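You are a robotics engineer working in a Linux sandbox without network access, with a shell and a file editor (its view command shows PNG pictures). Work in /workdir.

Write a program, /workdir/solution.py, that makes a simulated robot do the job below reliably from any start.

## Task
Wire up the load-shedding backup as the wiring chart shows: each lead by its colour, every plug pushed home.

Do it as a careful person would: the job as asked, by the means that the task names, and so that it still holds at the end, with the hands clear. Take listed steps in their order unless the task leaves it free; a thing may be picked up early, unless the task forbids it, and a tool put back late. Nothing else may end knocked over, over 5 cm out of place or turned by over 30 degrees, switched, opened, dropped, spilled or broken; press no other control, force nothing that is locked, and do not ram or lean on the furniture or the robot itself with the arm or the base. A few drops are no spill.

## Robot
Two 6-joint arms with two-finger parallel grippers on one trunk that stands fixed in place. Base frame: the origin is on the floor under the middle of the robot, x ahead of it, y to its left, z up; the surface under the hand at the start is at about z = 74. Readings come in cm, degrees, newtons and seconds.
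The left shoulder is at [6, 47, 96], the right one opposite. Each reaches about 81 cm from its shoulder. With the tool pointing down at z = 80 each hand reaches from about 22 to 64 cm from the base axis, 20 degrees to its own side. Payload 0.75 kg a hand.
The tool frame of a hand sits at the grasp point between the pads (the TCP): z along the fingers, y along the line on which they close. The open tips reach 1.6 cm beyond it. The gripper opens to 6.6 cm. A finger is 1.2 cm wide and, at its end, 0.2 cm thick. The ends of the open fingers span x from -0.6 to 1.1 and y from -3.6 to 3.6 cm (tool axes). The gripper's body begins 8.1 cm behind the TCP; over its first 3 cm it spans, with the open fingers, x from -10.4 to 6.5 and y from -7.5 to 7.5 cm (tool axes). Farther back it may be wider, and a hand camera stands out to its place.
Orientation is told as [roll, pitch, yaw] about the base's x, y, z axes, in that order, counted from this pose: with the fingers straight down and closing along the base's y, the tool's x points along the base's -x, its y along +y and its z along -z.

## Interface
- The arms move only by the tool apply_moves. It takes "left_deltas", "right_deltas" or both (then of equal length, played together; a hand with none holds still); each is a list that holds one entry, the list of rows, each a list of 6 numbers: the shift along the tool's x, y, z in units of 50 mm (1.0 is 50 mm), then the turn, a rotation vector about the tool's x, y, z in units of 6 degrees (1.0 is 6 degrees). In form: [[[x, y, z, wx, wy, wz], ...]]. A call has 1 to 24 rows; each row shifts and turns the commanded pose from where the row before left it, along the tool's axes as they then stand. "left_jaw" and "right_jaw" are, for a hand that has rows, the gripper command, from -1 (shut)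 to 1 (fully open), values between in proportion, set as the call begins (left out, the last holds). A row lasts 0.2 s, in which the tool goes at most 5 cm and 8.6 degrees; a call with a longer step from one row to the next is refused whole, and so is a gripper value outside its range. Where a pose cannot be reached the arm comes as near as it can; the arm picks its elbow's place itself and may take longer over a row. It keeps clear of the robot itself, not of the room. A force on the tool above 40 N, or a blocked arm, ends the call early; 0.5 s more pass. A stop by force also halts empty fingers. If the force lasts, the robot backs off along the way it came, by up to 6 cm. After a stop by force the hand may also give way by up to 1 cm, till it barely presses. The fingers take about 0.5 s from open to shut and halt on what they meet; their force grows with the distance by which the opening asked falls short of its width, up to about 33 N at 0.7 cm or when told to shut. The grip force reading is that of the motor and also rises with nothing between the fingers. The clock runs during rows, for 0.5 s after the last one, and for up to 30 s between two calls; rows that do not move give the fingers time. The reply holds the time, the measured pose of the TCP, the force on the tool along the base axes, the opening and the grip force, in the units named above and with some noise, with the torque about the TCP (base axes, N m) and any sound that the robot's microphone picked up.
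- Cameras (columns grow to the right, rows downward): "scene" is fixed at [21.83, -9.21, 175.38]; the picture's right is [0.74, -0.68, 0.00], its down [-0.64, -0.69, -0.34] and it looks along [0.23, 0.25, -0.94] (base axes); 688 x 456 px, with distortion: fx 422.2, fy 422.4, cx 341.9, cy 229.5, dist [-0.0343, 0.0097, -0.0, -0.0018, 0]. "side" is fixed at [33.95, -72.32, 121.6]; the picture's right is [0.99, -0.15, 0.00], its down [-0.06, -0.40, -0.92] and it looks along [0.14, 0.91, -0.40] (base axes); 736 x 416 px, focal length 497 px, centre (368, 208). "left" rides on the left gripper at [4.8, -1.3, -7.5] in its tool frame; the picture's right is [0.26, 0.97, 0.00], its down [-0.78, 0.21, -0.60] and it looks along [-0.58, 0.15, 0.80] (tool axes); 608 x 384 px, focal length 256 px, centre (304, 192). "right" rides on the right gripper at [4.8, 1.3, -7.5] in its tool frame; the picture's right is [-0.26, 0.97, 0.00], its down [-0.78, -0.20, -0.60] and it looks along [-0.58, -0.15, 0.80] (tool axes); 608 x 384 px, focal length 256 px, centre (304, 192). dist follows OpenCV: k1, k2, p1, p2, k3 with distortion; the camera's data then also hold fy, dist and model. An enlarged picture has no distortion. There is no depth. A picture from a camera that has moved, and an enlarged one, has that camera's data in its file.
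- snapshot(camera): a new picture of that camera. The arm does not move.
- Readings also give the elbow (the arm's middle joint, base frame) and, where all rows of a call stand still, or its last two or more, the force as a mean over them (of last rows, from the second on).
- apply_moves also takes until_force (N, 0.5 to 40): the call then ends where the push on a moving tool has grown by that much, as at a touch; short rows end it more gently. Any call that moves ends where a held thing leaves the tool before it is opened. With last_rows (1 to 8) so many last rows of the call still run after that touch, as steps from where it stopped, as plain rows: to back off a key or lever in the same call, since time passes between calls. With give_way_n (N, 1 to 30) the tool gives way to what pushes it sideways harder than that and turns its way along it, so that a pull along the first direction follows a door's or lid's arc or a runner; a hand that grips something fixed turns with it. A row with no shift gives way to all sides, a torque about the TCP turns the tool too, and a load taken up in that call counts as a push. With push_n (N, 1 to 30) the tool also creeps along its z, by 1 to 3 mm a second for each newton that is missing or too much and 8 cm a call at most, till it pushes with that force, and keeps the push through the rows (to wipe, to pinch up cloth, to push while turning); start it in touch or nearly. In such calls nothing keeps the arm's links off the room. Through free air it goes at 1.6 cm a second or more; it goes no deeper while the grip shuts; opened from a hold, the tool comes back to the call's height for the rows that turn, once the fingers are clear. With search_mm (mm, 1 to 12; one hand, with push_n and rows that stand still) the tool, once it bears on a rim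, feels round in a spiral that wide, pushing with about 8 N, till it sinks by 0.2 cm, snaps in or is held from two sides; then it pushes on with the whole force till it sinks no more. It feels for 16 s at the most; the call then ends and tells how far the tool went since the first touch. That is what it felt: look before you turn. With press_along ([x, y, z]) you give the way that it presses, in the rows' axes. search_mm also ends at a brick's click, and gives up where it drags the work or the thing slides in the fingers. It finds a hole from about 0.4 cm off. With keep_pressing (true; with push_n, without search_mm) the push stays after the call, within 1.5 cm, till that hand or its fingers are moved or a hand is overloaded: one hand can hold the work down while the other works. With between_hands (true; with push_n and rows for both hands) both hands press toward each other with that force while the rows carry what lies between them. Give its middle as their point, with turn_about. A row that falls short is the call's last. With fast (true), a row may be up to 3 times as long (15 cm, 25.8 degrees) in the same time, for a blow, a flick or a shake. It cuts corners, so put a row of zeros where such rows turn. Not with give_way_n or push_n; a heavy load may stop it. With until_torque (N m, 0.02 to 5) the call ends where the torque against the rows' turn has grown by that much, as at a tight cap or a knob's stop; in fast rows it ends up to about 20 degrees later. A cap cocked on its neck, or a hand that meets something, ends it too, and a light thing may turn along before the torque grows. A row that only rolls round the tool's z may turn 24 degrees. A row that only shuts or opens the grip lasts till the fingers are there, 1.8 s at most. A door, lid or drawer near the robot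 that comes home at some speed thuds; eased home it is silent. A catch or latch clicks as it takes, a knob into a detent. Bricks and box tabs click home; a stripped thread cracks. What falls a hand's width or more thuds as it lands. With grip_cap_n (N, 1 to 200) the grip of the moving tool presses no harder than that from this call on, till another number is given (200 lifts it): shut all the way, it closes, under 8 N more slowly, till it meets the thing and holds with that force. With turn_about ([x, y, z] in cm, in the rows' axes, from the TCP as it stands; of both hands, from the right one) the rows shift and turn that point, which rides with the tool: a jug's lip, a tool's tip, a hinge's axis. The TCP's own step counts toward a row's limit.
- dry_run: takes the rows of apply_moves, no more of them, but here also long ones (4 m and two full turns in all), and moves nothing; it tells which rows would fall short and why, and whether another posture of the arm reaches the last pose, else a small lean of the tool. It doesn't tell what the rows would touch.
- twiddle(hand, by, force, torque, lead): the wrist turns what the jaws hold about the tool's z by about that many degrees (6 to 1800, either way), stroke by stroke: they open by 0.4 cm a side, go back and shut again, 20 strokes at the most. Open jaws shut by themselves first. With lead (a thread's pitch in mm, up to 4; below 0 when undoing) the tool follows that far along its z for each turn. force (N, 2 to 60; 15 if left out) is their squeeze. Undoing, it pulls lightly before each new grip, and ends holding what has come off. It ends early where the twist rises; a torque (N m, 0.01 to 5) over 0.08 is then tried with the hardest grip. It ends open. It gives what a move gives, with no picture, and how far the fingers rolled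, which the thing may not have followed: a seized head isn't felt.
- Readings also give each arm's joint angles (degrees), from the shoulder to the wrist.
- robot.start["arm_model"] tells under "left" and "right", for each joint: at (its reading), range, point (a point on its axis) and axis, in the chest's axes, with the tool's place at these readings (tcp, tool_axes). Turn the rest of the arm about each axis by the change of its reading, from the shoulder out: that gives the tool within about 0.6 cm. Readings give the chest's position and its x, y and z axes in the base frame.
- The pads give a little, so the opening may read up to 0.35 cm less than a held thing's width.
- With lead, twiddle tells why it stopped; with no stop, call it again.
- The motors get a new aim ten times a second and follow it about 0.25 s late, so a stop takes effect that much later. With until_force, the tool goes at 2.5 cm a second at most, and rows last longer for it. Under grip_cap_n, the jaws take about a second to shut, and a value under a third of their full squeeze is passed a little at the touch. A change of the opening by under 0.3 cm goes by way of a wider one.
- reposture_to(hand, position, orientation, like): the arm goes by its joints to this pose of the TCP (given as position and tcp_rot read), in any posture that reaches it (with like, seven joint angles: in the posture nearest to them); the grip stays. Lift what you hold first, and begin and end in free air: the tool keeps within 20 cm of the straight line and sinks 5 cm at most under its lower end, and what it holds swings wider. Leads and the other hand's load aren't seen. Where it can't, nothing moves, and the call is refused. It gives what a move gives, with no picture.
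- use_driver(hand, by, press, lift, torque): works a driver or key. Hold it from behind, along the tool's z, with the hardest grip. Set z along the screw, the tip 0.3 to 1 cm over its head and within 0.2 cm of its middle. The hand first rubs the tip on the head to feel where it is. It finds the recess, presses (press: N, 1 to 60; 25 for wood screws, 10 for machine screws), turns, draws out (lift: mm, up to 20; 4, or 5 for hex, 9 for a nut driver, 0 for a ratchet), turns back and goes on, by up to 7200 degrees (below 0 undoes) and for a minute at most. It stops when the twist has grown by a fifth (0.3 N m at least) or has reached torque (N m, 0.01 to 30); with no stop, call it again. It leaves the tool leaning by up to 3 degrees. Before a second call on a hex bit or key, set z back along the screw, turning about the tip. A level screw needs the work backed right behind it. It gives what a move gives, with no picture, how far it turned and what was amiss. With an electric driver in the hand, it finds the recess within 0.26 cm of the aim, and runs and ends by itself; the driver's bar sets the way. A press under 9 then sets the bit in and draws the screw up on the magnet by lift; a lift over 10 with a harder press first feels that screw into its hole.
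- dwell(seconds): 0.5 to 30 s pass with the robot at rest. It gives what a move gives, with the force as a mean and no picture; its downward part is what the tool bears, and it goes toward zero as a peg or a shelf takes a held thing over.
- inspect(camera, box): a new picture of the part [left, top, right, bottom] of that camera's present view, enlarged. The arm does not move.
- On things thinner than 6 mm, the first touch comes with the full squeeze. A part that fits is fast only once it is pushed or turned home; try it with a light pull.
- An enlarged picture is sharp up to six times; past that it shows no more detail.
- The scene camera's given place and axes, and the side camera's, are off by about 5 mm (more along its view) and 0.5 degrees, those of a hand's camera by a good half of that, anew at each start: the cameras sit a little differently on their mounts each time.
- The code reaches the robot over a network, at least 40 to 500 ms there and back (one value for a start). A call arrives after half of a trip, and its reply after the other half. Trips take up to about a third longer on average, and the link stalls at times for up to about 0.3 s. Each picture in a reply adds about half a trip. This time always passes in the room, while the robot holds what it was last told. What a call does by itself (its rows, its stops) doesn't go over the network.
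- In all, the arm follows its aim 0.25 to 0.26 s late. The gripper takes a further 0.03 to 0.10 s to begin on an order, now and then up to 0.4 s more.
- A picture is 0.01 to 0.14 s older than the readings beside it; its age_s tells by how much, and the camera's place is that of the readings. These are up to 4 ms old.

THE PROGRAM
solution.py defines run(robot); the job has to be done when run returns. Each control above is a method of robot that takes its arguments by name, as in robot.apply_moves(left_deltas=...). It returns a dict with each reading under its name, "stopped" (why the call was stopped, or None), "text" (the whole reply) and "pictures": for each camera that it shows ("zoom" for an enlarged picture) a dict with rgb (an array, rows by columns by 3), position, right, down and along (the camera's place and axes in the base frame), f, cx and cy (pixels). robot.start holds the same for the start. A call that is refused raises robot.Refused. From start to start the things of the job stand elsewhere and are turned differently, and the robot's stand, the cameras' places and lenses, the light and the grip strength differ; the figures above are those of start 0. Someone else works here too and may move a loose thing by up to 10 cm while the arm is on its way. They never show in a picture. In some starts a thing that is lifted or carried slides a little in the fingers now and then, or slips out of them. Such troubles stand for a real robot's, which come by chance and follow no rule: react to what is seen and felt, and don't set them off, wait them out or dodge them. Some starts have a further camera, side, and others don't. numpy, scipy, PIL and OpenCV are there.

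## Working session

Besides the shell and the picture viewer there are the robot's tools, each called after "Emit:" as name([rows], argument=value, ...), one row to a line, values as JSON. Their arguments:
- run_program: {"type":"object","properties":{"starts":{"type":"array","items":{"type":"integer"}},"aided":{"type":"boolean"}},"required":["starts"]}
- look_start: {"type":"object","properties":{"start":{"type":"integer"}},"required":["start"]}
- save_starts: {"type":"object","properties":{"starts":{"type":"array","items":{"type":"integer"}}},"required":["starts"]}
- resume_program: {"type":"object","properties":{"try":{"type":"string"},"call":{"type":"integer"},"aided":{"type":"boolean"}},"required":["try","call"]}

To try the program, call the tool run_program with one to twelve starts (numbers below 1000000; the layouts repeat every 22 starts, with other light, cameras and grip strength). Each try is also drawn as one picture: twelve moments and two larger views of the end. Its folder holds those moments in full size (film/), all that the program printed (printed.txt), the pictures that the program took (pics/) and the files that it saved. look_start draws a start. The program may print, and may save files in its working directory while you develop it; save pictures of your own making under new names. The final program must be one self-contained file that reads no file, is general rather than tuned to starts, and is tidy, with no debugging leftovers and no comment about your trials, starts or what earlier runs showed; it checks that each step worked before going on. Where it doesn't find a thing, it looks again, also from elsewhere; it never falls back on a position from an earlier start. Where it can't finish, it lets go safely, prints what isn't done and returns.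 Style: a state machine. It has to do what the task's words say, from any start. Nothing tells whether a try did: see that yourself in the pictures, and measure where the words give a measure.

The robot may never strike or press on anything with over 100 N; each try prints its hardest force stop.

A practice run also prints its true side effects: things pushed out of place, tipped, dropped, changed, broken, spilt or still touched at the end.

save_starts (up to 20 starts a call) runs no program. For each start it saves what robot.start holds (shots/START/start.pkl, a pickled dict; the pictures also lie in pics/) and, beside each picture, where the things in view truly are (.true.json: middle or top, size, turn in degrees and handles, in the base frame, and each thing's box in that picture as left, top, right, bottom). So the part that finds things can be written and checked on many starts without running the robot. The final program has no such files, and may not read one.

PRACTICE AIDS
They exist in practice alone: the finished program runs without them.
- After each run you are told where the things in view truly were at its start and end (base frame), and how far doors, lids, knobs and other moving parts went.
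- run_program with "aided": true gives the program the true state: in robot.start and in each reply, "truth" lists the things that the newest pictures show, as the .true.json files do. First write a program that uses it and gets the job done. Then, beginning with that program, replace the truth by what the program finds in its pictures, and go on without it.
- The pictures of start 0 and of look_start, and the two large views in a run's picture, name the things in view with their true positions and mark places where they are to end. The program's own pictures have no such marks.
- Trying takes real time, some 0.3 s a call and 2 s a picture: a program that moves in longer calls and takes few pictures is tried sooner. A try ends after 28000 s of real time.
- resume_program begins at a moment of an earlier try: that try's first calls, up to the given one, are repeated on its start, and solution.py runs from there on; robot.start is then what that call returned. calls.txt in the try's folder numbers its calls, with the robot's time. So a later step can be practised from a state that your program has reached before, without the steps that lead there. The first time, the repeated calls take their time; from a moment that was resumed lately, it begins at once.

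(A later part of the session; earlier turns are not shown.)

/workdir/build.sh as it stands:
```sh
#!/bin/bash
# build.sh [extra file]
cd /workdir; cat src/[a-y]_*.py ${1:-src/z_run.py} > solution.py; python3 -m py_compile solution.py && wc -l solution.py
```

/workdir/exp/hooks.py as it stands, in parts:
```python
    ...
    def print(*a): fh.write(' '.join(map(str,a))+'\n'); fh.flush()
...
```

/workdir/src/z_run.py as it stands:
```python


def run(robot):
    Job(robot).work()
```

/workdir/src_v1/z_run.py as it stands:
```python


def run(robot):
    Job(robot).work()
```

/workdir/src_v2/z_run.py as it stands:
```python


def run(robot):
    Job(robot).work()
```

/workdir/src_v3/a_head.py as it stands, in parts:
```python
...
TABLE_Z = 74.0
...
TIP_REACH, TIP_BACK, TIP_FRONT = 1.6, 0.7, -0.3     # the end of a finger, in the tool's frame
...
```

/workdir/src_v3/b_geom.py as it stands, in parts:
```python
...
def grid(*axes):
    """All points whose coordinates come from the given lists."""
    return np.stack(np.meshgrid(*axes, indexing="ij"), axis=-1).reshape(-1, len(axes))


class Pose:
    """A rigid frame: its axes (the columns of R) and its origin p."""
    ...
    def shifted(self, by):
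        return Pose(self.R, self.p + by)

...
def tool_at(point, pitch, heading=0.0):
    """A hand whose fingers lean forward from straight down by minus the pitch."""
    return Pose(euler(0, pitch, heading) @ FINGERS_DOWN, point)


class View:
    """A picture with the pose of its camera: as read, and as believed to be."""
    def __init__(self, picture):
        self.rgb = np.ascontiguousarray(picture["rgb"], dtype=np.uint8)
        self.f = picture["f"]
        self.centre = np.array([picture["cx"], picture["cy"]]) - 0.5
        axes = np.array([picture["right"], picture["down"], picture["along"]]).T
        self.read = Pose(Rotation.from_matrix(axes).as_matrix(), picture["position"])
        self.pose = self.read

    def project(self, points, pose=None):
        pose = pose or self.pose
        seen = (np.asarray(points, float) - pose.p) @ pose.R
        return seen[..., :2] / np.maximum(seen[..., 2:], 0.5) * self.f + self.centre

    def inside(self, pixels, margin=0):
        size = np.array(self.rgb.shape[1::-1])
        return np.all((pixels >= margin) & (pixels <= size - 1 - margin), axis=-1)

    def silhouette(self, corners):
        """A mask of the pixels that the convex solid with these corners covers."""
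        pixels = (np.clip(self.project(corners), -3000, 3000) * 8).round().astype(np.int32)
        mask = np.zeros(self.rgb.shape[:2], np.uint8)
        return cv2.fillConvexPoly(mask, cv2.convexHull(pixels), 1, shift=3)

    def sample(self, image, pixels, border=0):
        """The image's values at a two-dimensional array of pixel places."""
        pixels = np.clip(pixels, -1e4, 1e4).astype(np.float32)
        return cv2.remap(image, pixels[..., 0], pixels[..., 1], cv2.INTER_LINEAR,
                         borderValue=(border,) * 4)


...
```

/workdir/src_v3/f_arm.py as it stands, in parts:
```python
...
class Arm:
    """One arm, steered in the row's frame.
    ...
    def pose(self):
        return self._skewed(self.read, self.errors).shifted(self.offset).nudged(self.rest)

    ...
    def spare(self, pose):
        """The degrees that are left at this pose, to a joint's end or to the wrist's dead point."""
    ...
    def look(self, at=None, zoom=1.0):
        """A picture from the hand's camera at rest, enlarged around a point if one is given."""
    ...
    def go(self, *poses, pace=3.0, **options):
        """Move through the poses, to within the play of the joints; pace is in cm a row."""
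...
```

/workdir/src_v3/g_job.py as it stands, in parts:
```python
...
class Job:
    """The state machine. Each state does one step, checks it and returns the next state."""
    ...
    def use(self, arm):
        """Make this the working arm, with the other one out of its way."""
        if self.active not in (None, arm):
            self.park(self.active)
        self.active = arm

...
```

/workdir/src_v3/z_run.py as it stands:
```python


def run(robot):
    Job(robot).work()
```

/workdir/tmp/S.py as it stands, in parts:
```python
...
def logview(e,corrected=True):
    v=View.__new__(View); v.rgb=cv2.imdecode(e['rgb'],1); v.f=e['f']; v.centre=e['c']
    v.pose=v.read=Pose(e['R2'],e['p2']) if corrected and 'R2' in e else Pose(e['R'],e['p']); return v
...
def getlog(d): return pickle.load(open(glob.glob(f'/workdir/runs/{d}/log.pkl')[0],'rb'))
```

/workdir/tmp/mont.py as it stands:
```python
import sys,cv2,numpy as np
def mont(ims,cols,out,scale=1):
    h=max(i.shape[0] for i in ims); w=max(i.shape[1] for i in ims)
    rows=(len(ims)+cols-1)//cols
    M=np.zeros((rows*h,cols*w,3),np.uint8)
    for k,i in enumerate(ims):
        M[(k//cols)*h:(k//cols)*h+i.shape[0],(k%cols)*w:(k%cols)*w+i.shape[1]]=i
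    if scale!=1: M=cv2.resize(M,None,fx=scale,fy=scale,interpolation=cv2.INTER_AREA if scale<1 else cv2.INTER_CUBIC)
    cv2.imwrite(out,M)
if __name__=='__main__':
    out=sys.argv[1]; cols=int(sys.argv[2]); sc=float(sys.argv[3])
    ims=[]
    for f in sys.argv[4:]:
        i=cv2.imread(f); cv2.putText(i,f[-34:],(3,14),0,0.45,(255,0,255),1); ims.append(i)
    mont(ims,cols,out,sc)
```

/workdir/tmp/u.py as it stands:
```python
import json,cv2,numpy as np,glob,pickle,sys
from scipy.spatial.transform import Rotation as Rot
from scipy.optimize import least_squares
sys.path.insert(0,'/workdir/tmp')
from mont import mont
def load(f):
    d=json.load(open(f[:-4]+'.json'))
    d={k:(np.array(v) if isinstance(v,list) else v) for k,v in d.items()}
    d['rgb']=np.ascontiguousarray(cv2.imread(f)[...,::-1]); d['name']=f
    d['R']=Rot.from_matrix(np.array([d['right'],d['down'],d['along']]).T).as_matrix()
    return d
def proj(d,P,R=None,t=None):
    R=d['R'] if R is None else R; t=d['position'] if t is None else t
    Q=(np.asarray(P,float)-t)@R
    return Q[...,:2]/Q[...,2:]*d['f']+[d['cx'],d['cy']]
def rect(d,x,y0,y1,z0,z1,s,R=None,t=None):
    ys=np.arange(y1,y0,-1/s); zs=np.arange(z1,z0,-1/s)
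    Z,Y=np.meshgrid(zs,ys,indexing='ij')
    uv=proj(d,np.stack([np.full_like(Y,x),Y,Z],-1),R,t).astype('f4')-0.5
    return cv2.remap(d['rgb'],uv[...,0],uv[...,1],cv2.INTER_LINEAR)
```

```bash
cd /workdir && cat runs/023_start1/trace.txt | cut -c1-170 | head -120
```

```text
-- find_row t 0.0 pic 0
-- survey t 16.7 pic 6
== white -> LAMP USB at [-6.5 23.4] h -16 t 29.9 call 24 
 pick left -28 at [-6.5 23.4 0.4] h -16 sc 1.00  pic 10
   close s0.99 [-0.03 0.10 0.08] [0.0 0.4 -0.0] pic 11
   bear n32 [-0.04 -0.10 -0.08] pic 12
   hold s0.93 [-0.12 -0.01 -0.07] pitch 1 nose [-3.67 -0.23 0.34] [-0.7 0.9 -0.2] pic 13
   bear n11 [-0.00 -0.04 0.01] pic 14
   hold s0.62 [-0.12 -0.01 -0.07] pitch 1 nose [-1.30 -0.06 0.01] [0.3 -0.3 0.1] pic 15
   press (20, 6) from [-0.09 -0.13 0.03] went [0.81 0.10 0.03] SNAP 9s q45 [-26.6  29.8]  
   gap LAMP USB -0.12 n29 s0.81 pic 17
== white -> BATTERY USB at [-9.6 14.5] h -12 t 76.0 call 51 
 pick left -28 at [-9.6 14.9 0.4] h -29 sc 0.97  pic 18
   close s0.94 [-0.10 -0.05 0.09] [0.3 0.5 -0.3] pic 19
   bear n28 [0.00 -0.00 -0.05] pic 20
   hold s0.98 [-0.03 -0.00 0.00] pitch -0 nose [-3.52 0.09 0.56] [0.7 -1.1 -0.2] pic 21
   bear n25 [-0.03 0.00 -0.04] pic 22
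   hold s1.00 [-0.04 -0.00 0.00] pitch -0 nose [-1.24 -0.04 -0.05] [0.0 0.3 0.0] pic 23
   press (20, 6) from [-0.21 -0.11 0.02] went [1.08 0.05 0.15] SNAP 10s q45 [-24.8  44.1]  
   gap BATTERY USB 0.05 n28 s0.99 pic 25
-- stage t 121.3 pic 25
== blue -> FIBRE 9 V at [-15.6 19.9] h -11 t 124.0 call 80 
-- stage t 125.9 pic 27
== blue -> FIBRE 9 V at [-15.4 25.0] h -58 t 128.4 call 84 
-- survey t 131.3 pic 29
-- stage t 134.1 pic 30
== blue -> FIBRE 9 V at [-15.6 25.0] h -55 t 136.6 call 90 
   ENTANGLED True pic 32
-- stage t 139.3 pic 32
== blue -> FIBRE 9 V at [-15.7 25.1] h -57 t 142.5 call 95 CORD
   cord at [-20.5 32.5] h -53 behind 10.2
 pick_cord left -8 at [-15.7 25.1 0.9] h -58 sc 0.95 SHIFT to [-15.6 18.0] h 0 pic 34
   width 0.32
== blue -> FIBRE 9 V at [-17.0 18.0] h 0 t 174.6 call 109 
 pick right -32 at [-17.2 18.3 0.8] h -10 sc 1.00  pic 35
   close s0.97 [0.04 0.01 0.21] [-1.0 -0.0 -0.5] pic 36
   miss align [0.39 0.98 2.62 0.03 -0.03 0.00] at [-6.4 1.7 8.4] rows 6 call 121 q [ 51.7  39.9   0.   81.8 -39.   43.6  75.1] | 
   bear n54 [0.04 0.04 -0.16] pic 37
   hold s0.89 [0.54 -0.02 -0.08] pitch -1 nose [-3.33 0.41 2.32] [1.3 -2.8 0.4] pic 38
   bear n10 [0.01 -0.04 0.04] pic 39
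   hold s0.82 [0.56 -0.02 -0.09] pitch -1 nose [-1.28 -0.07 0.11] [0.1 0.4 -0.1] pic 40
   press (20, 6) from [-0.21 -0.05 0.02] went [1.25 0.07 -0.15] SNAP 4s q45 [-32.2  45.7]  
   gap FIBRE 9 V -0.14 n72 s1.00 pic 42
== blue -> BATTERY 9 V at [-13.7 30.0] h -2 t 219.9 call 141 
== blue -> BATTERY 9 V at [-17.7 21.8] h 68 t 226.0 call 144 
 pick left -28 at [-17.7 22.3 0.4] h 67 sc 0.97  pic 44
   close s1.00 [-0.03 0.07 -0.09] [-0.6 -0.8 -0.1] pic 45
   bear n29 [-0.04 -0.04 -0.04] pic 46
   hold s0.82 [-0.03 0.00 0.07] pitch 0 nose [-3.82 0.07 0.48] [-0.3 -0.4 0.1] pic 47
   bear n13 [-0.00 0.00 0.01] pic 48
   hold s0.85 [-0.06 0.00 0.07] pitch 1 nose [-1.41 -0.01 0.01] [0.1 0.6 0.1] pic 49
   press (20, 6) from [-0.14 0.09 0.02] went [1.02 -0.09 -0.02] SNAP 4s q45 [-29.2  48.3]  
   gap BATTERY 9 V -0.05 n30 s1.00 pic 51
== red -> ROUTER 12 V at [-12.9 -0.5] h -18 t 269.6 call 173 
 pick right -28 at [-12.8 -0.7 0.5] h -19 sc 1.00  pic 52
   close s1.00 [-0.19 0.07 0.10] [0.1 0.7 -0.1] pic 53
   bear n56 [-0.02 -0.00 -0.06] pic 54
   hold s0.85 [0.11 -0.01 -0.18] pitch -2 nose [-3.75 0.12 0.33] [0.3 -2.5 0.2] pic 55
   bear n15 [0.01 -0.03 0.09] pic 56
   hold s0.93 [0.05 0.00 -0.15] pitch -2 nose [-1.45 -0.10 0.20] [-0.1 0.4 -0.1] pic 57
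   press (20, 6) from [-0.10 0.11 0.10] went [1.10 -0.09 -0.21] SNAP 4s q45 [-27.5  31.1]  
   gap ROUTER 12 V -0.02 n72 s1.00 pic 59
== red -> BATTERY 12 V at [-9.8 8.0] h -18 t 313.5 call 202 
-- stage t 319.7 pic 60
== red -> BATTERY 12 V at [-9.5 7.5] h 39 t 326.6 call 209 
   ENTANGLED True pic 62
-- stage t 328.9 pic 62
== red -> BATTERY 12 V at [-9.5 7.7] h 39 t 331.0 call 214 CORD
   cord at [-12.0 5.7] h 38 behind 4.6
 pick_cord right -16 at [-9.5 7.7 0.2] h 38 sc 1.00 SHIFT to [-6.6 13.0] h 0 pic 64
   width 0.32
== red -> BATTERY 12 V at [-8.0 13.0] h 0 t 357.8 call 227 
-- stage t 364.5 pic 65
== red -> BATTERY 12 V at [-9.1 14.4] h 54 t 366.6 call 233 
 pick left 0 at [-9.0 14.6 0.2] h 53 sc 1.00 SHIFT to [-9.6 22.4] h 0 pic 67
   close s1.00 [-0.07 0.05 -0.30] [0.9 -1.9 0.0] pic 68
== red -> BATTERY 12 V at [-11.0 22.4] h 0 t 391.8 call 247 
   !! locate ['thud'] call 249
Setback: the red plug is not where it was seen.
-- recover t 393.8 pic 69
-- survey t 393.8 pic 69
== red -> BATTERY 12 V at [-10.5 19.2] h 40 t 395.9 call 253 
   ENTANGLED True pic 71
-- stage t 399.1 pic 71
== red -> BATTERY 12 V at [-10.1 19.3] h 36 t 402.2 call 257 CORD
   cord at [-13.7 14.4] h 81 behind 7.8
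 pick_cord left -8 at [-10.2 19.3 0.1] h 36 sc 1.00 SHIFT to [-5.1 14.0] h 0 pic 73
   miss pick_cord [-0.60 0.65 -2.42 0.02 0.03 0.00] at [-13.7 14.3 1.7] rows 6 call 264 q [ 54.5  62.    0.   46.3  -8.3  77.7 133.6] | 
   miss pick_cord [-0.68 0.61 -2.35 0.02 0.03 0.00] at [-13.6 14.3 1.7] rows 4 call 265 q [ 54.3  62.1   0.   46.3  -8.2  77.6 133.5] | 
   width 0.32
== red -> BATTERY 12 V at [-6.5 14.0] h 0 t 435.1 call 271 
 pick left -28 at [-7.4 13.5 0.2] h -6 sc 1.00  pic 74
   close s1.00 [-0.17 -0.02 -0.00] [-1.1 -1.1 -0.3] pic 75
   bear n39 [-0.02 0.02 -0.05] pic 76
   hold s0.94 [-0.17 0.00 -0.04] pitch 1 nose [-3.48 -0.31 1.83] [-1.0 -0.4 -0.2] pic 77
   bear n14 [-0.03 -0.01 -0.02] pic 78
   hold s0.97 [-0.16 -0.00 -0.03] pitch 0 nose [-1.27 -0.04 -0.05] [0.1 -0.4 -0.2] pic 79
   press (20, 6) from [-0.20 -0.11 -0.05] went [1.08 0.06 -0.06] SNAP 4s q45 [-25.   63.7]  
   gap BATTERY 12 V -0.03 n41 s1.00 pic 81
== green -> PHONE LAN at [-12.3 -16.3] h -21 t 473.6 call 298 
 pick right -24 at [-12.3 -16.3 0.5] h -20 sc 1.00  pic 82
   close s1.00 [-0.11 0.11 0.03] [0.1 -0.4 -0.2] pic 83
   bear n34 [0.00 0.05 -0.09] pic 84
   hold s0.98 [0.08 -0.04 -0.01] pitch -0 nose [-3.53 0.23 0.10] [0.2 -1.0 -0.8] pic 85
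   bear n5 [0.00 0.00 0.00] pic 86
   hold s0.92 [0.06 -0.03 0.00] pitch -0 nose [-1.21 0.01 0.06] [0.1 0.3 0.3] pic 87
   press (20, 6) from [-0.17 0.03 -0.03] went [1.53 -0.06 -0.14] SNAP 5s q45 [-2.6 20.4]  
   gap PHONE LAN -0.01 n29 s1.00 pic 89
== green -> ROUTER LAN at [-9.3 -7.3] h -21 t 518.3 call 327 
== green -> ROUTER LAN at [-8.8 -9.1] h 57 t 521.8 call 329 
   ENTANGLED True pic 91
-- stage t 525.5 pic 91
== green -> ROUTER LAN at [-8.9 -9.0] h 56 t 528.2 call 333 CORD
   cord at [-10.7 -11.7] h 56 behind 4.6
 pick_cord right -8 at [-8.9 -9.1 0.6] h 56 sc 1.00 SHIFT to [-6.6 -3.6] h 0 pic 93
   width 0.3
== green -> ROUTER LAN at [-8.0 -3.6] h 0 t 556.4 call 346 
== green -> ROUTER LAN at [-9.7 -2.9] h 44 t 558.7 call 349 
 pick right -24 at [-9.7 -2.7 0.5] h 43 sc 0.99  pic 95
   close s1.00 [-0.07 0.11 0.16] [-1.4 7.1 -0.5] pic 96
```

View /workdir/runs/023_start6/film.png

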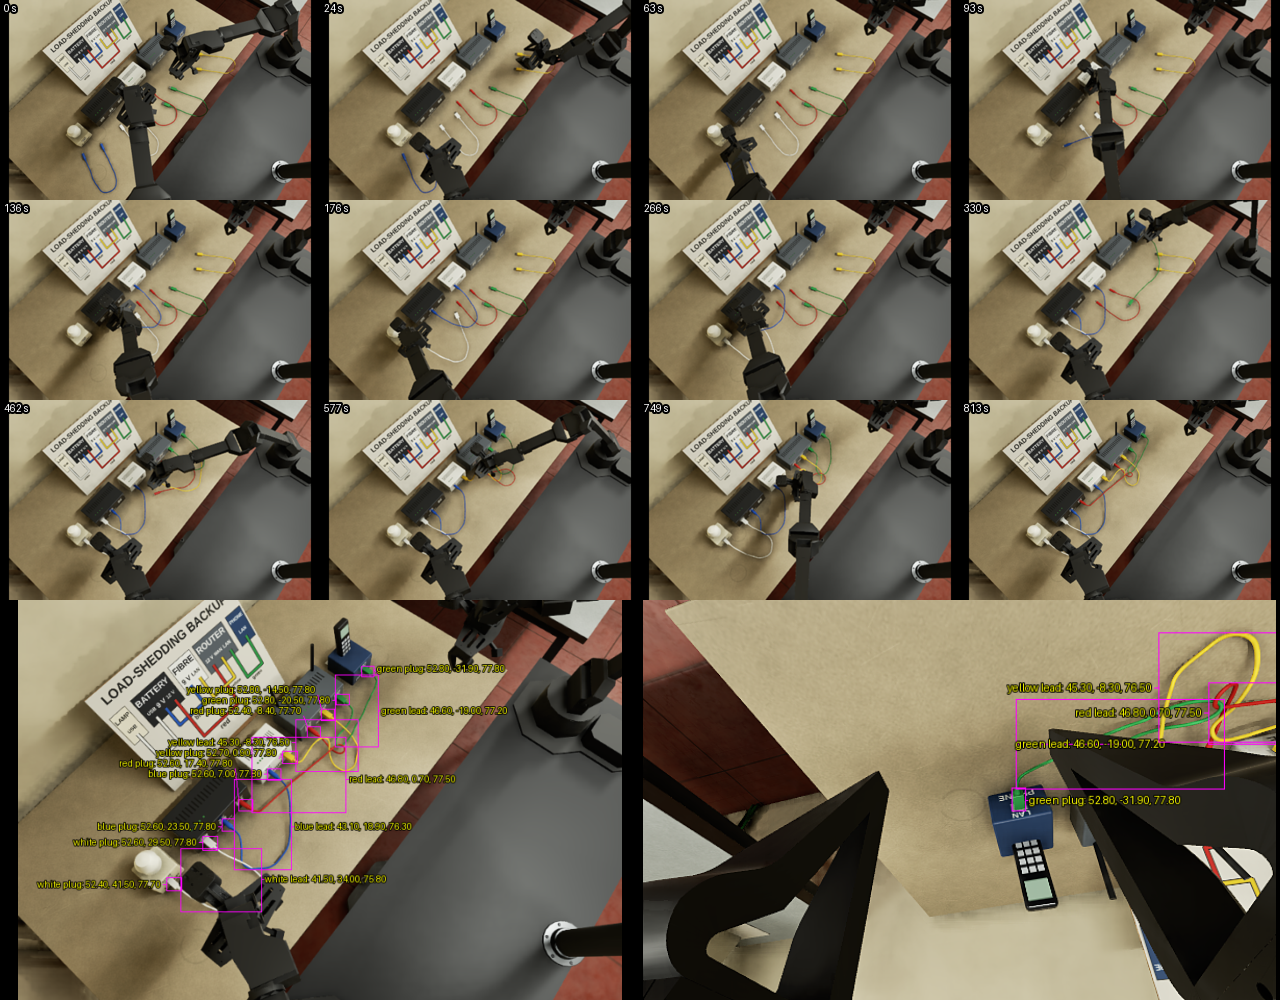

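```bash
cd /workdir && ls shots/0 shots/0/pics; python3 - <<'E'
import cv2,glob,json,sys
sys.path.insert(0,'tmp')
from mont import mont
ims=[]
for s in range(22):
    f=glob.glob(f'shots/{s}/pics/*scene.png')[0]; i=cv2.imread(f); j=json.load(open(f[:-4]+'.json'))
    print(s,i.shape,[round(v,1) for v in j['position']],[round(v,2) for v in j['along']],round(j.get('f',0)),j.get('dist'))
    i=cv2.resize(i,(480,318),interpolation=cv2.INTER_AREA); cv2.putText(i,str(s),(5,20),0,.7,(255,0,255),2); ims.append(i)
mont(ims[:12],4,'tmp/a.png'); mont(ims[12:],4,'tmp/b.png')
E
```

```text
shots/0:
pics
start.pkl

shots/0/pics:
000_left.json
000_left.png
000_left.true.json
000_right.json
000_right.png
000_right.true.json
000_scene.json
000_scene.png
000_scene.true.json
000_side.json
000_side.png
000_side.true.json
0 (456, 688, 3) [21.8, -9.2, 175.4] [0.23, 0.25, -0.94] 422 [-0.0343, 0.0097, -0.0, -0.0018, 0]
1 (456, 688, 3) [21.4, -84.8, 143.0] [0.18, 0.78, -0.6] 477 [-0.0343, 0.0097, -0.0, -0.0018, 0]
2 (456, 688, 3) [22.5, -85.3, 109.1] [0.2, 0.94, -0.27] 562 [-0.0343, 0.0097, -0.0, -0.0018, 0]
3 (456, 688, 3) [-8.7, -2.7, 206.8] [0.38, 0.13, -0.91] 588 [-0.0343, 0.0097, -0.0, -0.0018, 0]
4 (456, 688, 3) [27.4, 53.4, 163.6] [0.14, -0.52, -0.84] 546 [-0.0343, 0.0097, -0.0, -0.0018, 0]
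5 (456, 688, 3) [3.0, -86.5, 113.0] [0.53, 0.77, -0.35] 568 [-0.0343, 0.0097, -0.0, -0.0018, 0]
6 (456, 688, 3) [16.1, 33.5, 177.4] [0.22, -0.27, -0.94] 495 [-0.0343, 0.0097, -0.0, -0.0018, 0]
7 (456, 688, 3) [8.1, 74.6, 136.9] [0.46, -0.67, -0.59] 562 [-0.0343, 0.0097, -0.0, -0.0018, 0]
8 (456, 688, 3) [11.9, -86.0, 126.0] [0.33, 0.8, -0.5] 576 [-0.0343, 0.0097, -0.0, -0.0018, 0]
9 (456, 688, 3) [60.2, 12.5, 217.9] [-0.12, -0.08, -0.99] 581 [-0.0343, 0.0097, -0.0, -0.0018, 0]
10 (456, 688, 3) [17.8, -71.1, 146.3] [0.25, 0.7, -0.67] 432 [-0.0343, 0.0097, -0.0, -0.0018, 0]
11 (456, 688, 3) [22.7, -84.7, 110.4] [0.18, 0.94, -0.27] 565 [-0.0343, 0.0097, -0.0, -0.0018, 0]
12 (456, 688, 3) [20.6, -75.7, 138.2] [0.23, 0.79, -0.57] 471 [-0.0343, 0.0097, -0.0, -0.0018, 0]
13 (456, 688, 3) [-0.1, -82.9, 116.7] [0.44, 0.81, -0.39] 588 [-0.0343, 0.0097, -0.0, -0.0018, 0]
14 (456, 688, 3) [28.5, -86.8, 112.4] [0.04, 0.95, -0.31] 537 [-0.0343, 0.0097, -0.0, -0.0018, 0]
15 (456, 688, 3) [27.2, -3.2, 180.2] [0.14, -0.0, -0.99] 471 [-0.0343, 0.0097, -0.0, -0.0018, 0]
16 (456, 688, 3) [28.7, -7.8, 181.2] [0.09, 0.12, -0.99] 446 [-0.0343, 0.0097, -0.0, -0.0018, 0]
17 (456, 688, 3) [26.5, 59.9, 154.0] [0.17, -0.6, -0.78] 551 [-0.0343, 0.0097, -0.0, -0.0018, 0]
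18 (456, 688, 3) [5.2, 76.1, 146.5] [0.42, -0.57, -0.71] 522 [-0.0343, 0.0097, -0.0, -0.0018, 0]
19 (456, 688, 3) [29.1, -32.1, 174.9] [0.12, 0.36, -0.93] 458 [-0.0343, 0.0097, -0.0, -0.0018, 0]
20 (456, 688, 3) [5.7, 78.3, 143.4] [0.43, -0.64, -0.64] 588 [-0.0343, 0.0097, -0.0, -0.0018, 0]
21 (456, 688, 3) [1.1, -4.7, 211.7] [0.26, 0.14, -0.96] 588 [-0.0343, 0.0097, -0.0, -0.0018, 0]
```

View /workdir/tmp/a.png

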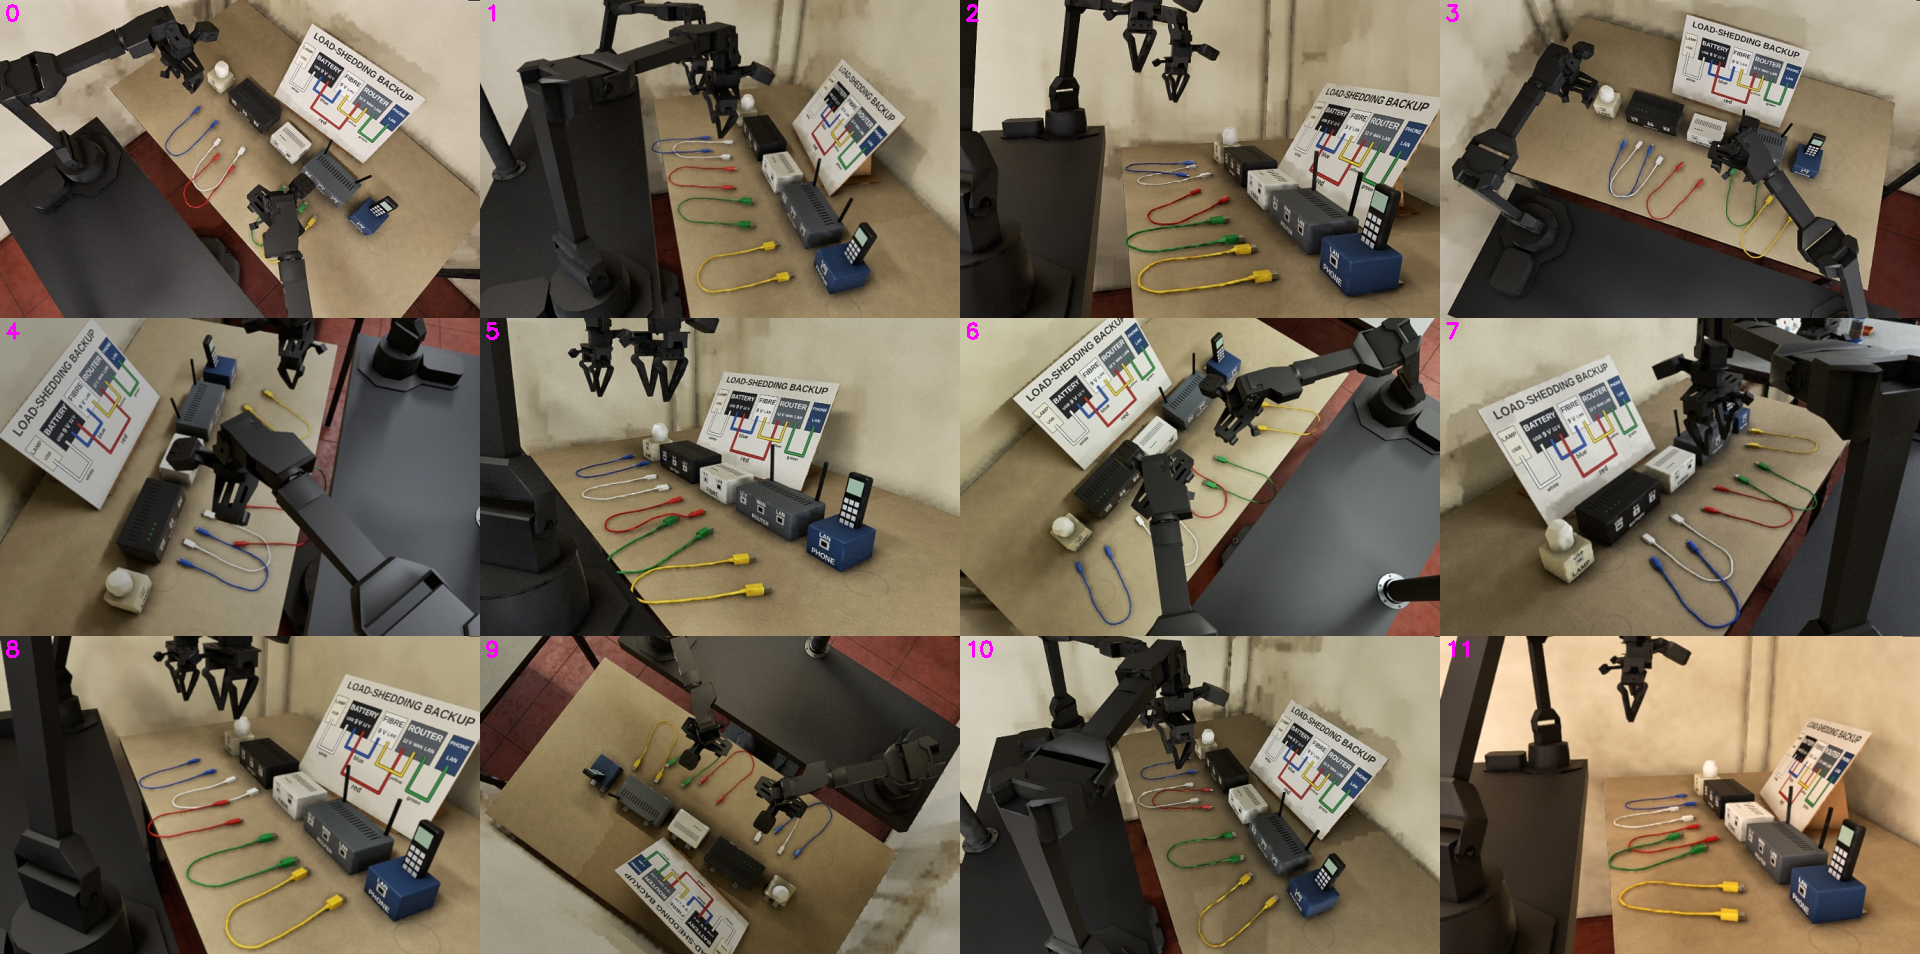

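```bash
cd /workdir
cat > tmp/t_hi.py <<'E'
from S import *
class R: pass
for s in (0,3):
    r=R(); r.start=pickle.load(open(f'/workdir/shots/{s}/start.pkl','rb'))
    a=Arm(r,'left'); print(a.shoulder,a.upper_arm,a.forearm,a.hand,a.most_lean,r.start['arm_model']['left']['range'])
    a.offset=np.array([0,0,-74.])
    for H in (36,40,44,48):
      for x in (26,30):
        out=[]
        for y in (0,5,10,15,20,30,40,47):
            v=[]
            for pitch in (6,-12):
                h=tool_at(np.zeros(3),pitch,-14); v.append(a.spare(h.shifted(np.array([x,y,H])-h(a.eye.p))))
            out.append('%4.0f'%min(v))
        print(H,x,out)
print([pickle.load(open(f'/workdir/shots/{s}/start.pkl','rb'))['chest position'] for s in range(22)])
print([np.round(pickle.load(open(f'/workdir/shots/{s}/start.pkl','rb'))['arm_model']['left']['point'][1],1).tolist() for s in range(22)])
E
cd tmp && python3 t_hi.py
```

```text
[  6.03  47.00  96.00] 30.58681415250696 29.99780992005917 19.971504700447582 81.22872700053045 [[-175.0, 175.0], [-104.0, 70.0], [0.0, 0.0], [2.0, 178.0], [-175.0, 175.0], [-105.0, 126.0], [-175.0, 175.0]]
36 26 ['   9', '  21', '  26', '  30', '  32', '  33', '  33', '  33']
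36 30 [' -90', '  16', '  23', '  27', '  30', '  32', '  33', '  33']
40 26 [' -90', '  12', '  19', '  22', '  24', '  26', '  25', '  25']
40 30 [' -90', '   5', '  15', '  20', '  22', '  25', '  25', '  26']
44 26 [' -90', '  -1', '  10', '  14', '  17', '  18', '  18', '  17']
44 30 [' -90', ' -90', '   5', '  11', '  14', '  17', '  18', '  18']
48 26 [' -90', ' -90', '  -2', '   5', '   8', '  10', '  10', '  10']
48 30 [' -90', ' -90', ' -90', '   1', '   6', '   9', '  10', '  10']
[  6.00  47.02  95.99] 30.579879005646834 30.001081647167318 19.981003478304086 81.22561040145197 [[-175.0, 175.0], [-104.0, 70.0], [0.0, 0.0], [2.0, 178.0], [-175.0, 175.0], [-105.0, 126.0], [-175.0, 175.0]]
36 26 ['   9', '  21', '  26', '  30', '  32', '  33', '  33', '  33']
36 30 [' -90', '  16', '  23', '  27', '  30', '  32', '  33', '  33']
40 26 [' -90', '  12', '  18', '  22', '  24', '  26', '  25', '  25']
40 30 [' -90', '   4', '  15', '  20', '  22', '  25', '  25', '  25']
44 26 [' -90', '  -1', '  10', '  14', '  16', '  18', '  17', '  17']
44 30 [' -90', ' -90', '   4', '  11', '  14', '  17', '  18', '  18']
48 26 [' -90', ' -90', '  -2', '   5', '   8', '  10', '  10', '  10']
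48 30 [' -90', ' -90', ' -90', '   1', '   5', '   9', '  10', '  10']
[[0.03, 0.0, 96.0], [0.01, -0.01, 96.0], [-0.0, -0.0, 96.0], [-0.0, 0.02, 95.99], [0.0, -0.01, 95.98], [0.0, 0.0, 96.02], [0.01, -0.0, 96.01], [0.02, -0.0, 96.01], [-0.01, 0.01, 96.01], [0.01, 0.01, 96.0], [0.01, -0.01, 95.99], [-0.01, 0.01, 96.0], [-0.0, 0.0, 96.01], [-0.01, 0.01, 96.01], [-0.0, -0.01, 96.0], [-0.0, -0.01, 96.02], [-0.01, -0.01, 95.99], [-0.0, -0.01, 95.99], [-0.0, 0.01, 96.02], [-0.01, -0.01, 95.99], [-0.0, 0.0, 96.0], [-0.01, 0.01, 96.0]]
[[6.0, 47.0, 0.0], [6.0, 47.0, 0.0], [6.0, 47.0, 0.0], [6.0, 47.0, 0.0], [6.0, 47.0, 0.0], [6.0, 47.0, 0.0], [6.0, 47.0, 0.0], [6.0, 47.0, 0.0], [6.0, 47.0, 0.0], [6.0, 47.0, 0.0], [6.0, 47.0, 0.0], [6.0, 47.0, 0.0], [6.0, 47.0, 0.0], [6.0, 47.0, 0.0], [6.0, 47.0, 0.0], [6.0, 47.0, 0.0], [6.0, 47.0, 0.0], [6.0, 47.0, 0.0], [6.0, 47.0, 0.0], [6.0, 47.0, 0.0], [6.0, 47.0, 0.0], [6.0, 47.0, 0.0]]
```

```bash
cd /workdir && cat > exp/e5.py <<'E'

# ---- development only
import sys as _sys
_sys.path.insert(0,'/workdir/exp')
import hooks as _h
def _survey(self):
    for y in (-30,-4,4,30):
        arm=self.arms[0] if y>0 else self.arms[1]
        self.use(arm)
        eye=np.array([27,arm.outward*np.clip(abs(y),11,38),TABLE_Z+42])+arm.offset
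        for pitch in (6,-12):
            hand=tool_at(np.zeros(3),pitch,-14*arm.outward)
            arm.go(hand.shifted(eye-hand(arm.eye.p)),opening=6.6)
            arm.look([eye[0]+42*np.tan(np.radians(8-pitch)),y+arm.offset[1],0],2.0)
        if y==30: arm.look()
    return None
Job.survey=_survey
def run(robot):
    _h.run(globals(),robot)
E
./build.sh exp/e5.py
```

```text
1525 solution.py
```

Emit:
run_program(starts=[0,4,6,10,11,16])

```text
start 0: the program ran to its end; ended at 52 s after 40 calls; force stops 0; side effects: none; picture: runs/024_start0/film.png
truly, at the start (base frame, cm): blue lead middle [36.6, 37.5, 74.2]; blue plug middle [47.6, 43.4, 74.6], turned -83.0 degrees; blue plug middle [48.7, 34.3, 74.6], turned -83.0 degrees; white lead middle [35.6, 20.7, 74.2]; white plug middle [44.6, 27.9, 74.4], turned -81.0 degrees; white plug middle [48.9, 19.3, 74.5], turned -75.0 degrees; red lead middle [29.7, 18.4, 74.3]; red plug middle [40.6, 23.7, 74.6], turned -85.0 degrees; red plug middle [41.7, 16.6, 74.6], turned -77.0 degrees; green lead middle [38.1, -7.3, 74.3]; green plug middle [49.1, -1.1, 74.6], turned -82.0 degrees; green plug middle [50.4, -10.2, 74.6], turned -82.0 degrees; yellow lead middle [36.9, -12.3, 74.3]; yellow plug middle [48.2, -6.5, 74.6], turned -84.0 degrees; yellow plug middle [49.1, -15.6, 74.6], turned -84.0 degrees
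truly, at the end (base frame, cm): blue lead middle [36.6, 37.5, 74.2]; blue plug middle [47.6, 43.4, 74.6], turned -83.0 degrees; blue plug middle [48.7, 34.3, 74.6], turned -83.0 degrees; white lead middle [35.6, 20.7, 74.2]; white plug middle [44.6, 27.9, 74.4], turned -81.0 degrees; white plug middle [48.9, 19.3, 74.5], turned -75.0 degrees; red lead middle [29.7, 18.4, 74.3]; red plug middle [40.6, 23.7, 74.6], turned -85.0 degrees; red plug middle [41.7, 16.6, 74.6], turned -77.0 degrees; green lead middle [38.1, -7.3, 74.3]; green plug middle [49.1, -1.1, 74.6], turned -82.0 degrees; green plug middle [50.4, -10.2, 74.6], turned -82.0 degrees; yellow lead middle [36.9, -12.3, 74.3]; yellow plug middle [48.2, -6.5, 74.6], turned -84.0 degrees; yellow plug middle [49.1, -15.6, 74.6], turned -84.0 degrees

start 4: the program ran to its end; ended at 41 s after 34 calls; force stops 0; side effects: none; picture: runs/024_start4/film.png
truly, at the start (base frame, cm): blue lead middle [36.0, 23.6, 74.3]; blue plug middle [48.2, 26.1, 74.6], turned -97.0 degrees; blue plug middle [46.7, 17.1, 74.6], turned -103.0 degrees; white lead middle [36.3, 18.7, 74.2]; white plug middle [48.7, 21.1, 74.4], turned -101.0 degrees; white plug middle [46.4, 12.1, 74.5], turned -98.0 degrees; red lead middle [26.8, 9.8, 74.3]; red plug middle [36.7, 17.8, 74.7], turned -75.0 degrees; red plug middle [39.4, 7.6, 74.6], turned -76.0 degrees; green lead middle [25.6, -6.8, 74.2]; green plug middle [38.1, -8.7, 74.6], turned -120.0 degrees; green plug middle [33.5, -16.7, 74.6], turned -120.0 degrees; yellow lead middle [33.6, -24.1, 74.3]; yellow plug middle [46.2, -25.9, 74.6], turned -119.0 degrees; yellow plug middle [41.6, -33.9, 74.6], turned -119.0 degrees
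truly, at the end (base frame, cm): blue lead middle [36.0, 23.6, 74.3]; blue plug middle [48.2, 26.1, 74.6], turned -97.0 degrees; blue plug middle [46.7, 17.1, 74.6], turned -103.0 degrees; white lead middle [36.3, 18.7, 74.2]; white plug middle [48.7, 21.1, 74.4], turned -101.0 degrees; white plug middle [46.4, 12.1, 74.5], turned -98.0 degrees; red lead middle [26.8, 9.8, 74.3]; red plug middle [36.7, 17.8, 74.7], turned -75.0 degrees; red plug middle [39.4, 7.6, 74.6], turned -76.0 degrees; green lead middle [25.6, -6.8, 74.2]; green plug middle [38.1, -8.7, 74.6], turned -120.0 degrees; green plug middle [33.5, -16.7, 74.6], turned -120.0 degrees; yellow lead middle [33.6, -24.1, 74.3]; yellow plug middle [46.2, -25.9, 74.6], turned -119.0 degrees; yellow plug middle [41.6, -33.9, 74.6], turned -119.0 degrees

start 6: the program ran to its end; ended at 50 s after 39 calls; force stops 0; side effects: none; picture: runs/024_start6/film.png
truly, at the start (base frame, cm): blue lead middle [37.4, 47.6, 74.2]; blue plug middle [49.9, 47.4, 74.6], turned -112.0 degrees; blue plug middle [46.4, 38.9, 74.6], turned -112.0 degrees; white lead middle [33.1, 24.2, 74.2]; white plug middle [45.2, 26.4, 74.4], turned -102.0 degrees; white plug middle [43.5, 17.3, 74.5], turned -102.0 degrees; red lead middle [35.0, 8.5, 74.4]; red plug middle [47.0, 12.2, 74.6], turned -98.0 degrees; red plug middle [45.8, 3.1, 74.6], turned -98.0 degrees; green lead middle [25.9, -3.6, 74.2]; green plug middle [35.8, 4.2, 74.6], turned -73.0 degrees; green plug middle [38.5, -4.7, 74.6], turned -73.0 degrees; yellow lead middle [27.3, -31.9, 74.2]; yellow plug middle [34.9, -21.8, 74.6], turned -58.0 degrees; yellow plug middle [39.8, -29.6, 74.6], turned -58.0 degrees
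truly, at the end (base frame, cm): blue lead middle [37.4, 47.6, 74.2]; blue plug middle [49.9, 47.4, 74.6], turned -112.0 degrees; blue plug middle [46.4, 38.9, 74.6], turned -112.0 degrees; white lead middle [33.1, 24.2, 74.2]; white plug middle [45.2, 26.4, 74.4], turned -102.0 degrees; white plug middle [43.5, 17.3, 74.5], turned -102.0 degrees; red lead middle [35.0, 8.5, 74.4]; red plug middle [47.0, 12.2, 74.6], turned -98.0 degrees; red plug middle [45.8, 3.1, 74.6], turned -98.0 degrees; green lead middle [25.9, -3.6, 74.2]; green plug middle [35.8, 4.2, 74.6], turned -73.0 degrees; green plug middle [38.5, -4.7, 74.6], turned -73.0 degrees; yellow lead middle [27.3, -31.9, 74.2]; yellow plug middle [34.9, -21.8, 74.6], turned -58.0 degrees; yellow plug middle [39.8, -29.6, 74.6], turned -58.0 degrees

start 10: the program ran to its end; ended at 38 s after 35 calls; force stops 0; side effects: none; picture: runs/024_start10/film.png
truly, at the start (base frame, cm): blue lead middle [36.2, 26.0, 74.2]; blue plug middle [48.1, 29.8, 74.6], turned -94.0 degrees; blue plug middle [47.5, 20.6, 74.6], turned -94.0 degrees; white lead middle [31.9, 10.4, 74.3]; white plug middle [43.9, 13.5, 74.4], turned -98.0 degrees; white plug middle [42.8, 4.3, 74.5], turned -97.0 degrees; red lead middle [36.5, 8.0, 74.2]; red plug middle [49.1, 8.3, 74.6], turned -110.0 degrees; red plug middle [45.7, -0.3, 74.6], turned -107.0 degrees; green lead middle [35.0, -17.2, 74.3]; green plug middle [47.4, -14.7, 74.6], turned -100.0 degrees; green plug middle [45.9, -23.7, 74.6], turned -100.0 degrees; yellow lead middle [35.7, -39.2, 74.3]; yellow plug middle [45.3, -30.9, 74.6], turned -71.0 degrees; yellow plug middle [48.3, -39.6, 74.6], turned -71.0 degrees
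truly, at the end (base frame, cm): blue lead middle [36.2, 26.0, 74.2]; blue plug middle [48.1, 29.8, 74.6], turned -94.0 degrees; blue plug middle [47.5, 20.6, 74.6], turned -94.0 degrees; white lead middle [31.9, 10.4, 74.3]; white plug middle [43.9, 13.5, 74.4], turned -98.0 degrees; white plug middle [42.8, 4.3, 74.5], turned -97.0 degrees; red lead middle [36.5, 8.0, 74.2]; red plug middle [49.1, 8.3, 74.6], turned -110.0 degrees; red plug middle [45.7, -0.3, 74.6], turned -107.0 degrees; green lead middle [35.0, -17.2, 74.3]; green plug middle [47.4, -14.7, 74.6], turned -100.0 degrees; green plug middle [45.9, -23.7, 74.6], turned -100.0 degrees; yellow lead middle [35.7, -39.2, 74.3]; yellow plug middle [45.3, -30.9, 74.6], turned -71.0 degrees; yellow plug middle [48.3, -39.6, 74.6], turned -71.0 degrees

start 11: the program ran to its end; ended at 36 s after 37 calls; force stops 0; side effects: none; picture: runs/024_start11/film.png
truly, at the start (base frame, cm): blue lead middle [36.8, 31.5, 74.2]; blue plug middle [47.8, 37.5, 74.6], turned -83.0 degrees; blue plug middle [48.9, 28.3, 74.6], turned -83.0 degrees; white lead middle [32.9, 17.3, 74.2]; white plug middle [42.8, 24.6, 74.4], turned -76.0 degrees; white plug middle [45.3, 15.8, 74.5], turned -76.0 degrees; red lead middle [35.2, 1.2, 74.2]; red plug middle [45.2, 8.7, 74.6], turned -75.0 degrees; red plug middle [47.6, -0.1, 74.6], turned -75.0 degrees; green lead middle [30.5, -6.4, 74.4]; green plug middle [39.1, 2.8, 74.6], turned -64.0 degrees; green plug middle [43.1, -5.5, 74.6], turned -64.0 degrees; yellow lead middle [32.3, -23.5, 74.3]; yellow plug middle [44.9, -23.2, 74.6], turned -110.0 degrees; yellow plug middle [41.8, -31.8, 74.6], turned -110.0 degrees
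truly, at the end (base frame, cm): blue lead middle [36.8, 31.5, 74.2]; blue plug middle [47.8, 37.5, 74.6], turned -83.0 degrees; blue plug middle [48.9, 28.3, 74.6], turned -83.0 degrees; white lead middle [32.9, 17.3, 74.2]; white plug middle [42.8, 24.6, 74.4], turned -76.0 degrees; white plug middle [45.3, 15.8, 74.5], turned -76.0 degrees; red lead middle [35.2, 1.2, 74.2]; red plug middle [45.2, 8.7, 74.6], turned -75.0 degrees; red plug middle [47.6, -0.1, 74.6], turned -75.0 degrees; green lead middle [30.5, -6.4, 74.4]; green plug middle [39.1, 2.8, 74.6], turned -64.0 degrees; green plug middle [43.1, -5.5, 74.6], turned -64.0 degrees; yellow lead middle [32.3, -23.5, 74.3]; yellow plug middle [44.9, -23.2, 74.6], turned -110.0 degrees; yellow plug middle [41.8, -31.8, 74.6], turned -110.0 degrees

start 16: the program ran to its end; ended at 41 s after 35 calls; force stops 0; side effects: none; picture: runs/024_start16/film.png
truly, at the start (base frame, cm): blue lead middle [30.2, 18.5, 74.2]; blue plug middle [41.4, 23.8, 74.6], turned -86.0 degrees; blue plug middle [42.2, 14.5, 74.6], turned -83.0 degrees; white lead middle [33.7, 11.0, 74.3]; white plug middle [43.3, 19.0, 74.4], turned -67.0 degrees; white plug middle [46.1, 10.3, 74.5], turned -75.0 degrees; red lead middle [34.7, 0.0, 74.2]; red plug middle [47.4, 1.3, 74.6], turned -105.0 degrees; red plug middle [44.4, -7.4, 74.6], turned -107.0 degrees; green lead middle [34.7, -11.6, 74.3]; green plug middle [47.0, -14.5, 74.6], turned -125.0 degrees; green plug middle [41.8, -22.0, 74.6], turned -125.0 degrees; yellow lead middle [36.5, -36.2, 74.3]; yellow plug middle [47.8, -30.6, 74.6], turned -85.0 degrees; yellow plug middle [48.6, -39.8, 74.6], turned -85.0 degrees
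truly, at the end (base frame, cm): blue lead middle [30.2, 18.5, 74.2]; blue plug middle [41.4, 23.8, 74.6], turned -86.0 degrees; blue plug middle [42.2, 14.5, 74.6], turned -83.0 degrees; white lead middle [33.7, 11.0, 74.3]; white plug middle [43.3, 19.0, 74.4], turned -67.0 degrees; white plug middle [46.1, 10.3, 74.5], turned -75.0 degrees; red lead middle [34.7, 0.0, 74.2]; red plug middle [47.4, 1.3, 74.6], turned -105.0 degrees; red plug middle [44.4, -7.4, 74.6], turned -107.0 degrees; green lead middle [34.7, -11.6, 74.3]; green plug middle [47.0, -14.5, 74.6], turned -125.0 degrees; green plug middle [41.8, -22.0, 74.6], turned -125.0 degrees; yellow lead middle [36.5, -36.2, 74.3]; yellow plug middle [47.8, -30.6, 74.6], turned -85.0 degrees; yellow plug middle [48.6, -39.8, 74.6], turned -85.0 degrees
```

```bash
cd /workdir && cat > tmp/t_top.py <<'E'
from S import *
def fingers(view,hand,width):
    inner=width/2-0.15
    corners=[(x,y,TIP_REACH+0.2) for x in (TIP_FRONT-.2,TIP_BACK+0.2) for y in (inner,inner+0.6)]
    corners+=[(x,y,TIP_REACH-6) for x in (-1.6,2.5) for y in (inner,inner+3.9)]
    return np.max([view.silhouette(hand(np.array(corners)*[1,s,1])) for s in (-1,1)],axis=0)
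def top(views,masks,y,scale=12):
    eye=views[0].pose.p
    pts=grid(-np.arange(36*scale)/scale,y+26-np.arange(52*scale)/scale,0.3).reshape(36*scale,52*scale,3)
    rgb=np.zeros(pts.shape,np.uint8)
    for v,m in zip(views[::-1],masks[::-1]):
        px=v.project(pts); ok=v.inside(px)&(v.sample(m,px)==0)
        rgb[ok]=v.sample(v.rgb,px)[ok]
    return View(dict(rgb=rgb,f=scale*(eye[2]-.3),cx=(y+26-eye[1])*scale+.5,cy=-eye[0]*scale+.5,right=[0,-1,0],down=[-1,0,0],along=[0,0,-1],position=eye))
def tops(d):
    L=[e for e in getlog(d) if e['state']=='survey']; L=L[:8]
    for k,y in enumerate((-30,-4,4,30)):
        es=L[2*k:2*k+2]; vs=[logview(e) for e in es]
        yield top(vs,[fingers(v,Pose(e['tR'],e['tp']),e['w']) for v,e in zip(vs,es)],y+es[0]['off'][1]),es
if __name__=='__main__':
    ims=[]
    for s in (0,4,6):
        for k,(v,es) in enumerate(tops(f'024_start{s}')):
            if k!=2: ims.append(v.rgb[...,::-1])
    mont(ims[::-1],3,'/workdir/tmp/a.png')
E
cd tmp && python3 t_top.py
```

```text
(no output)
```

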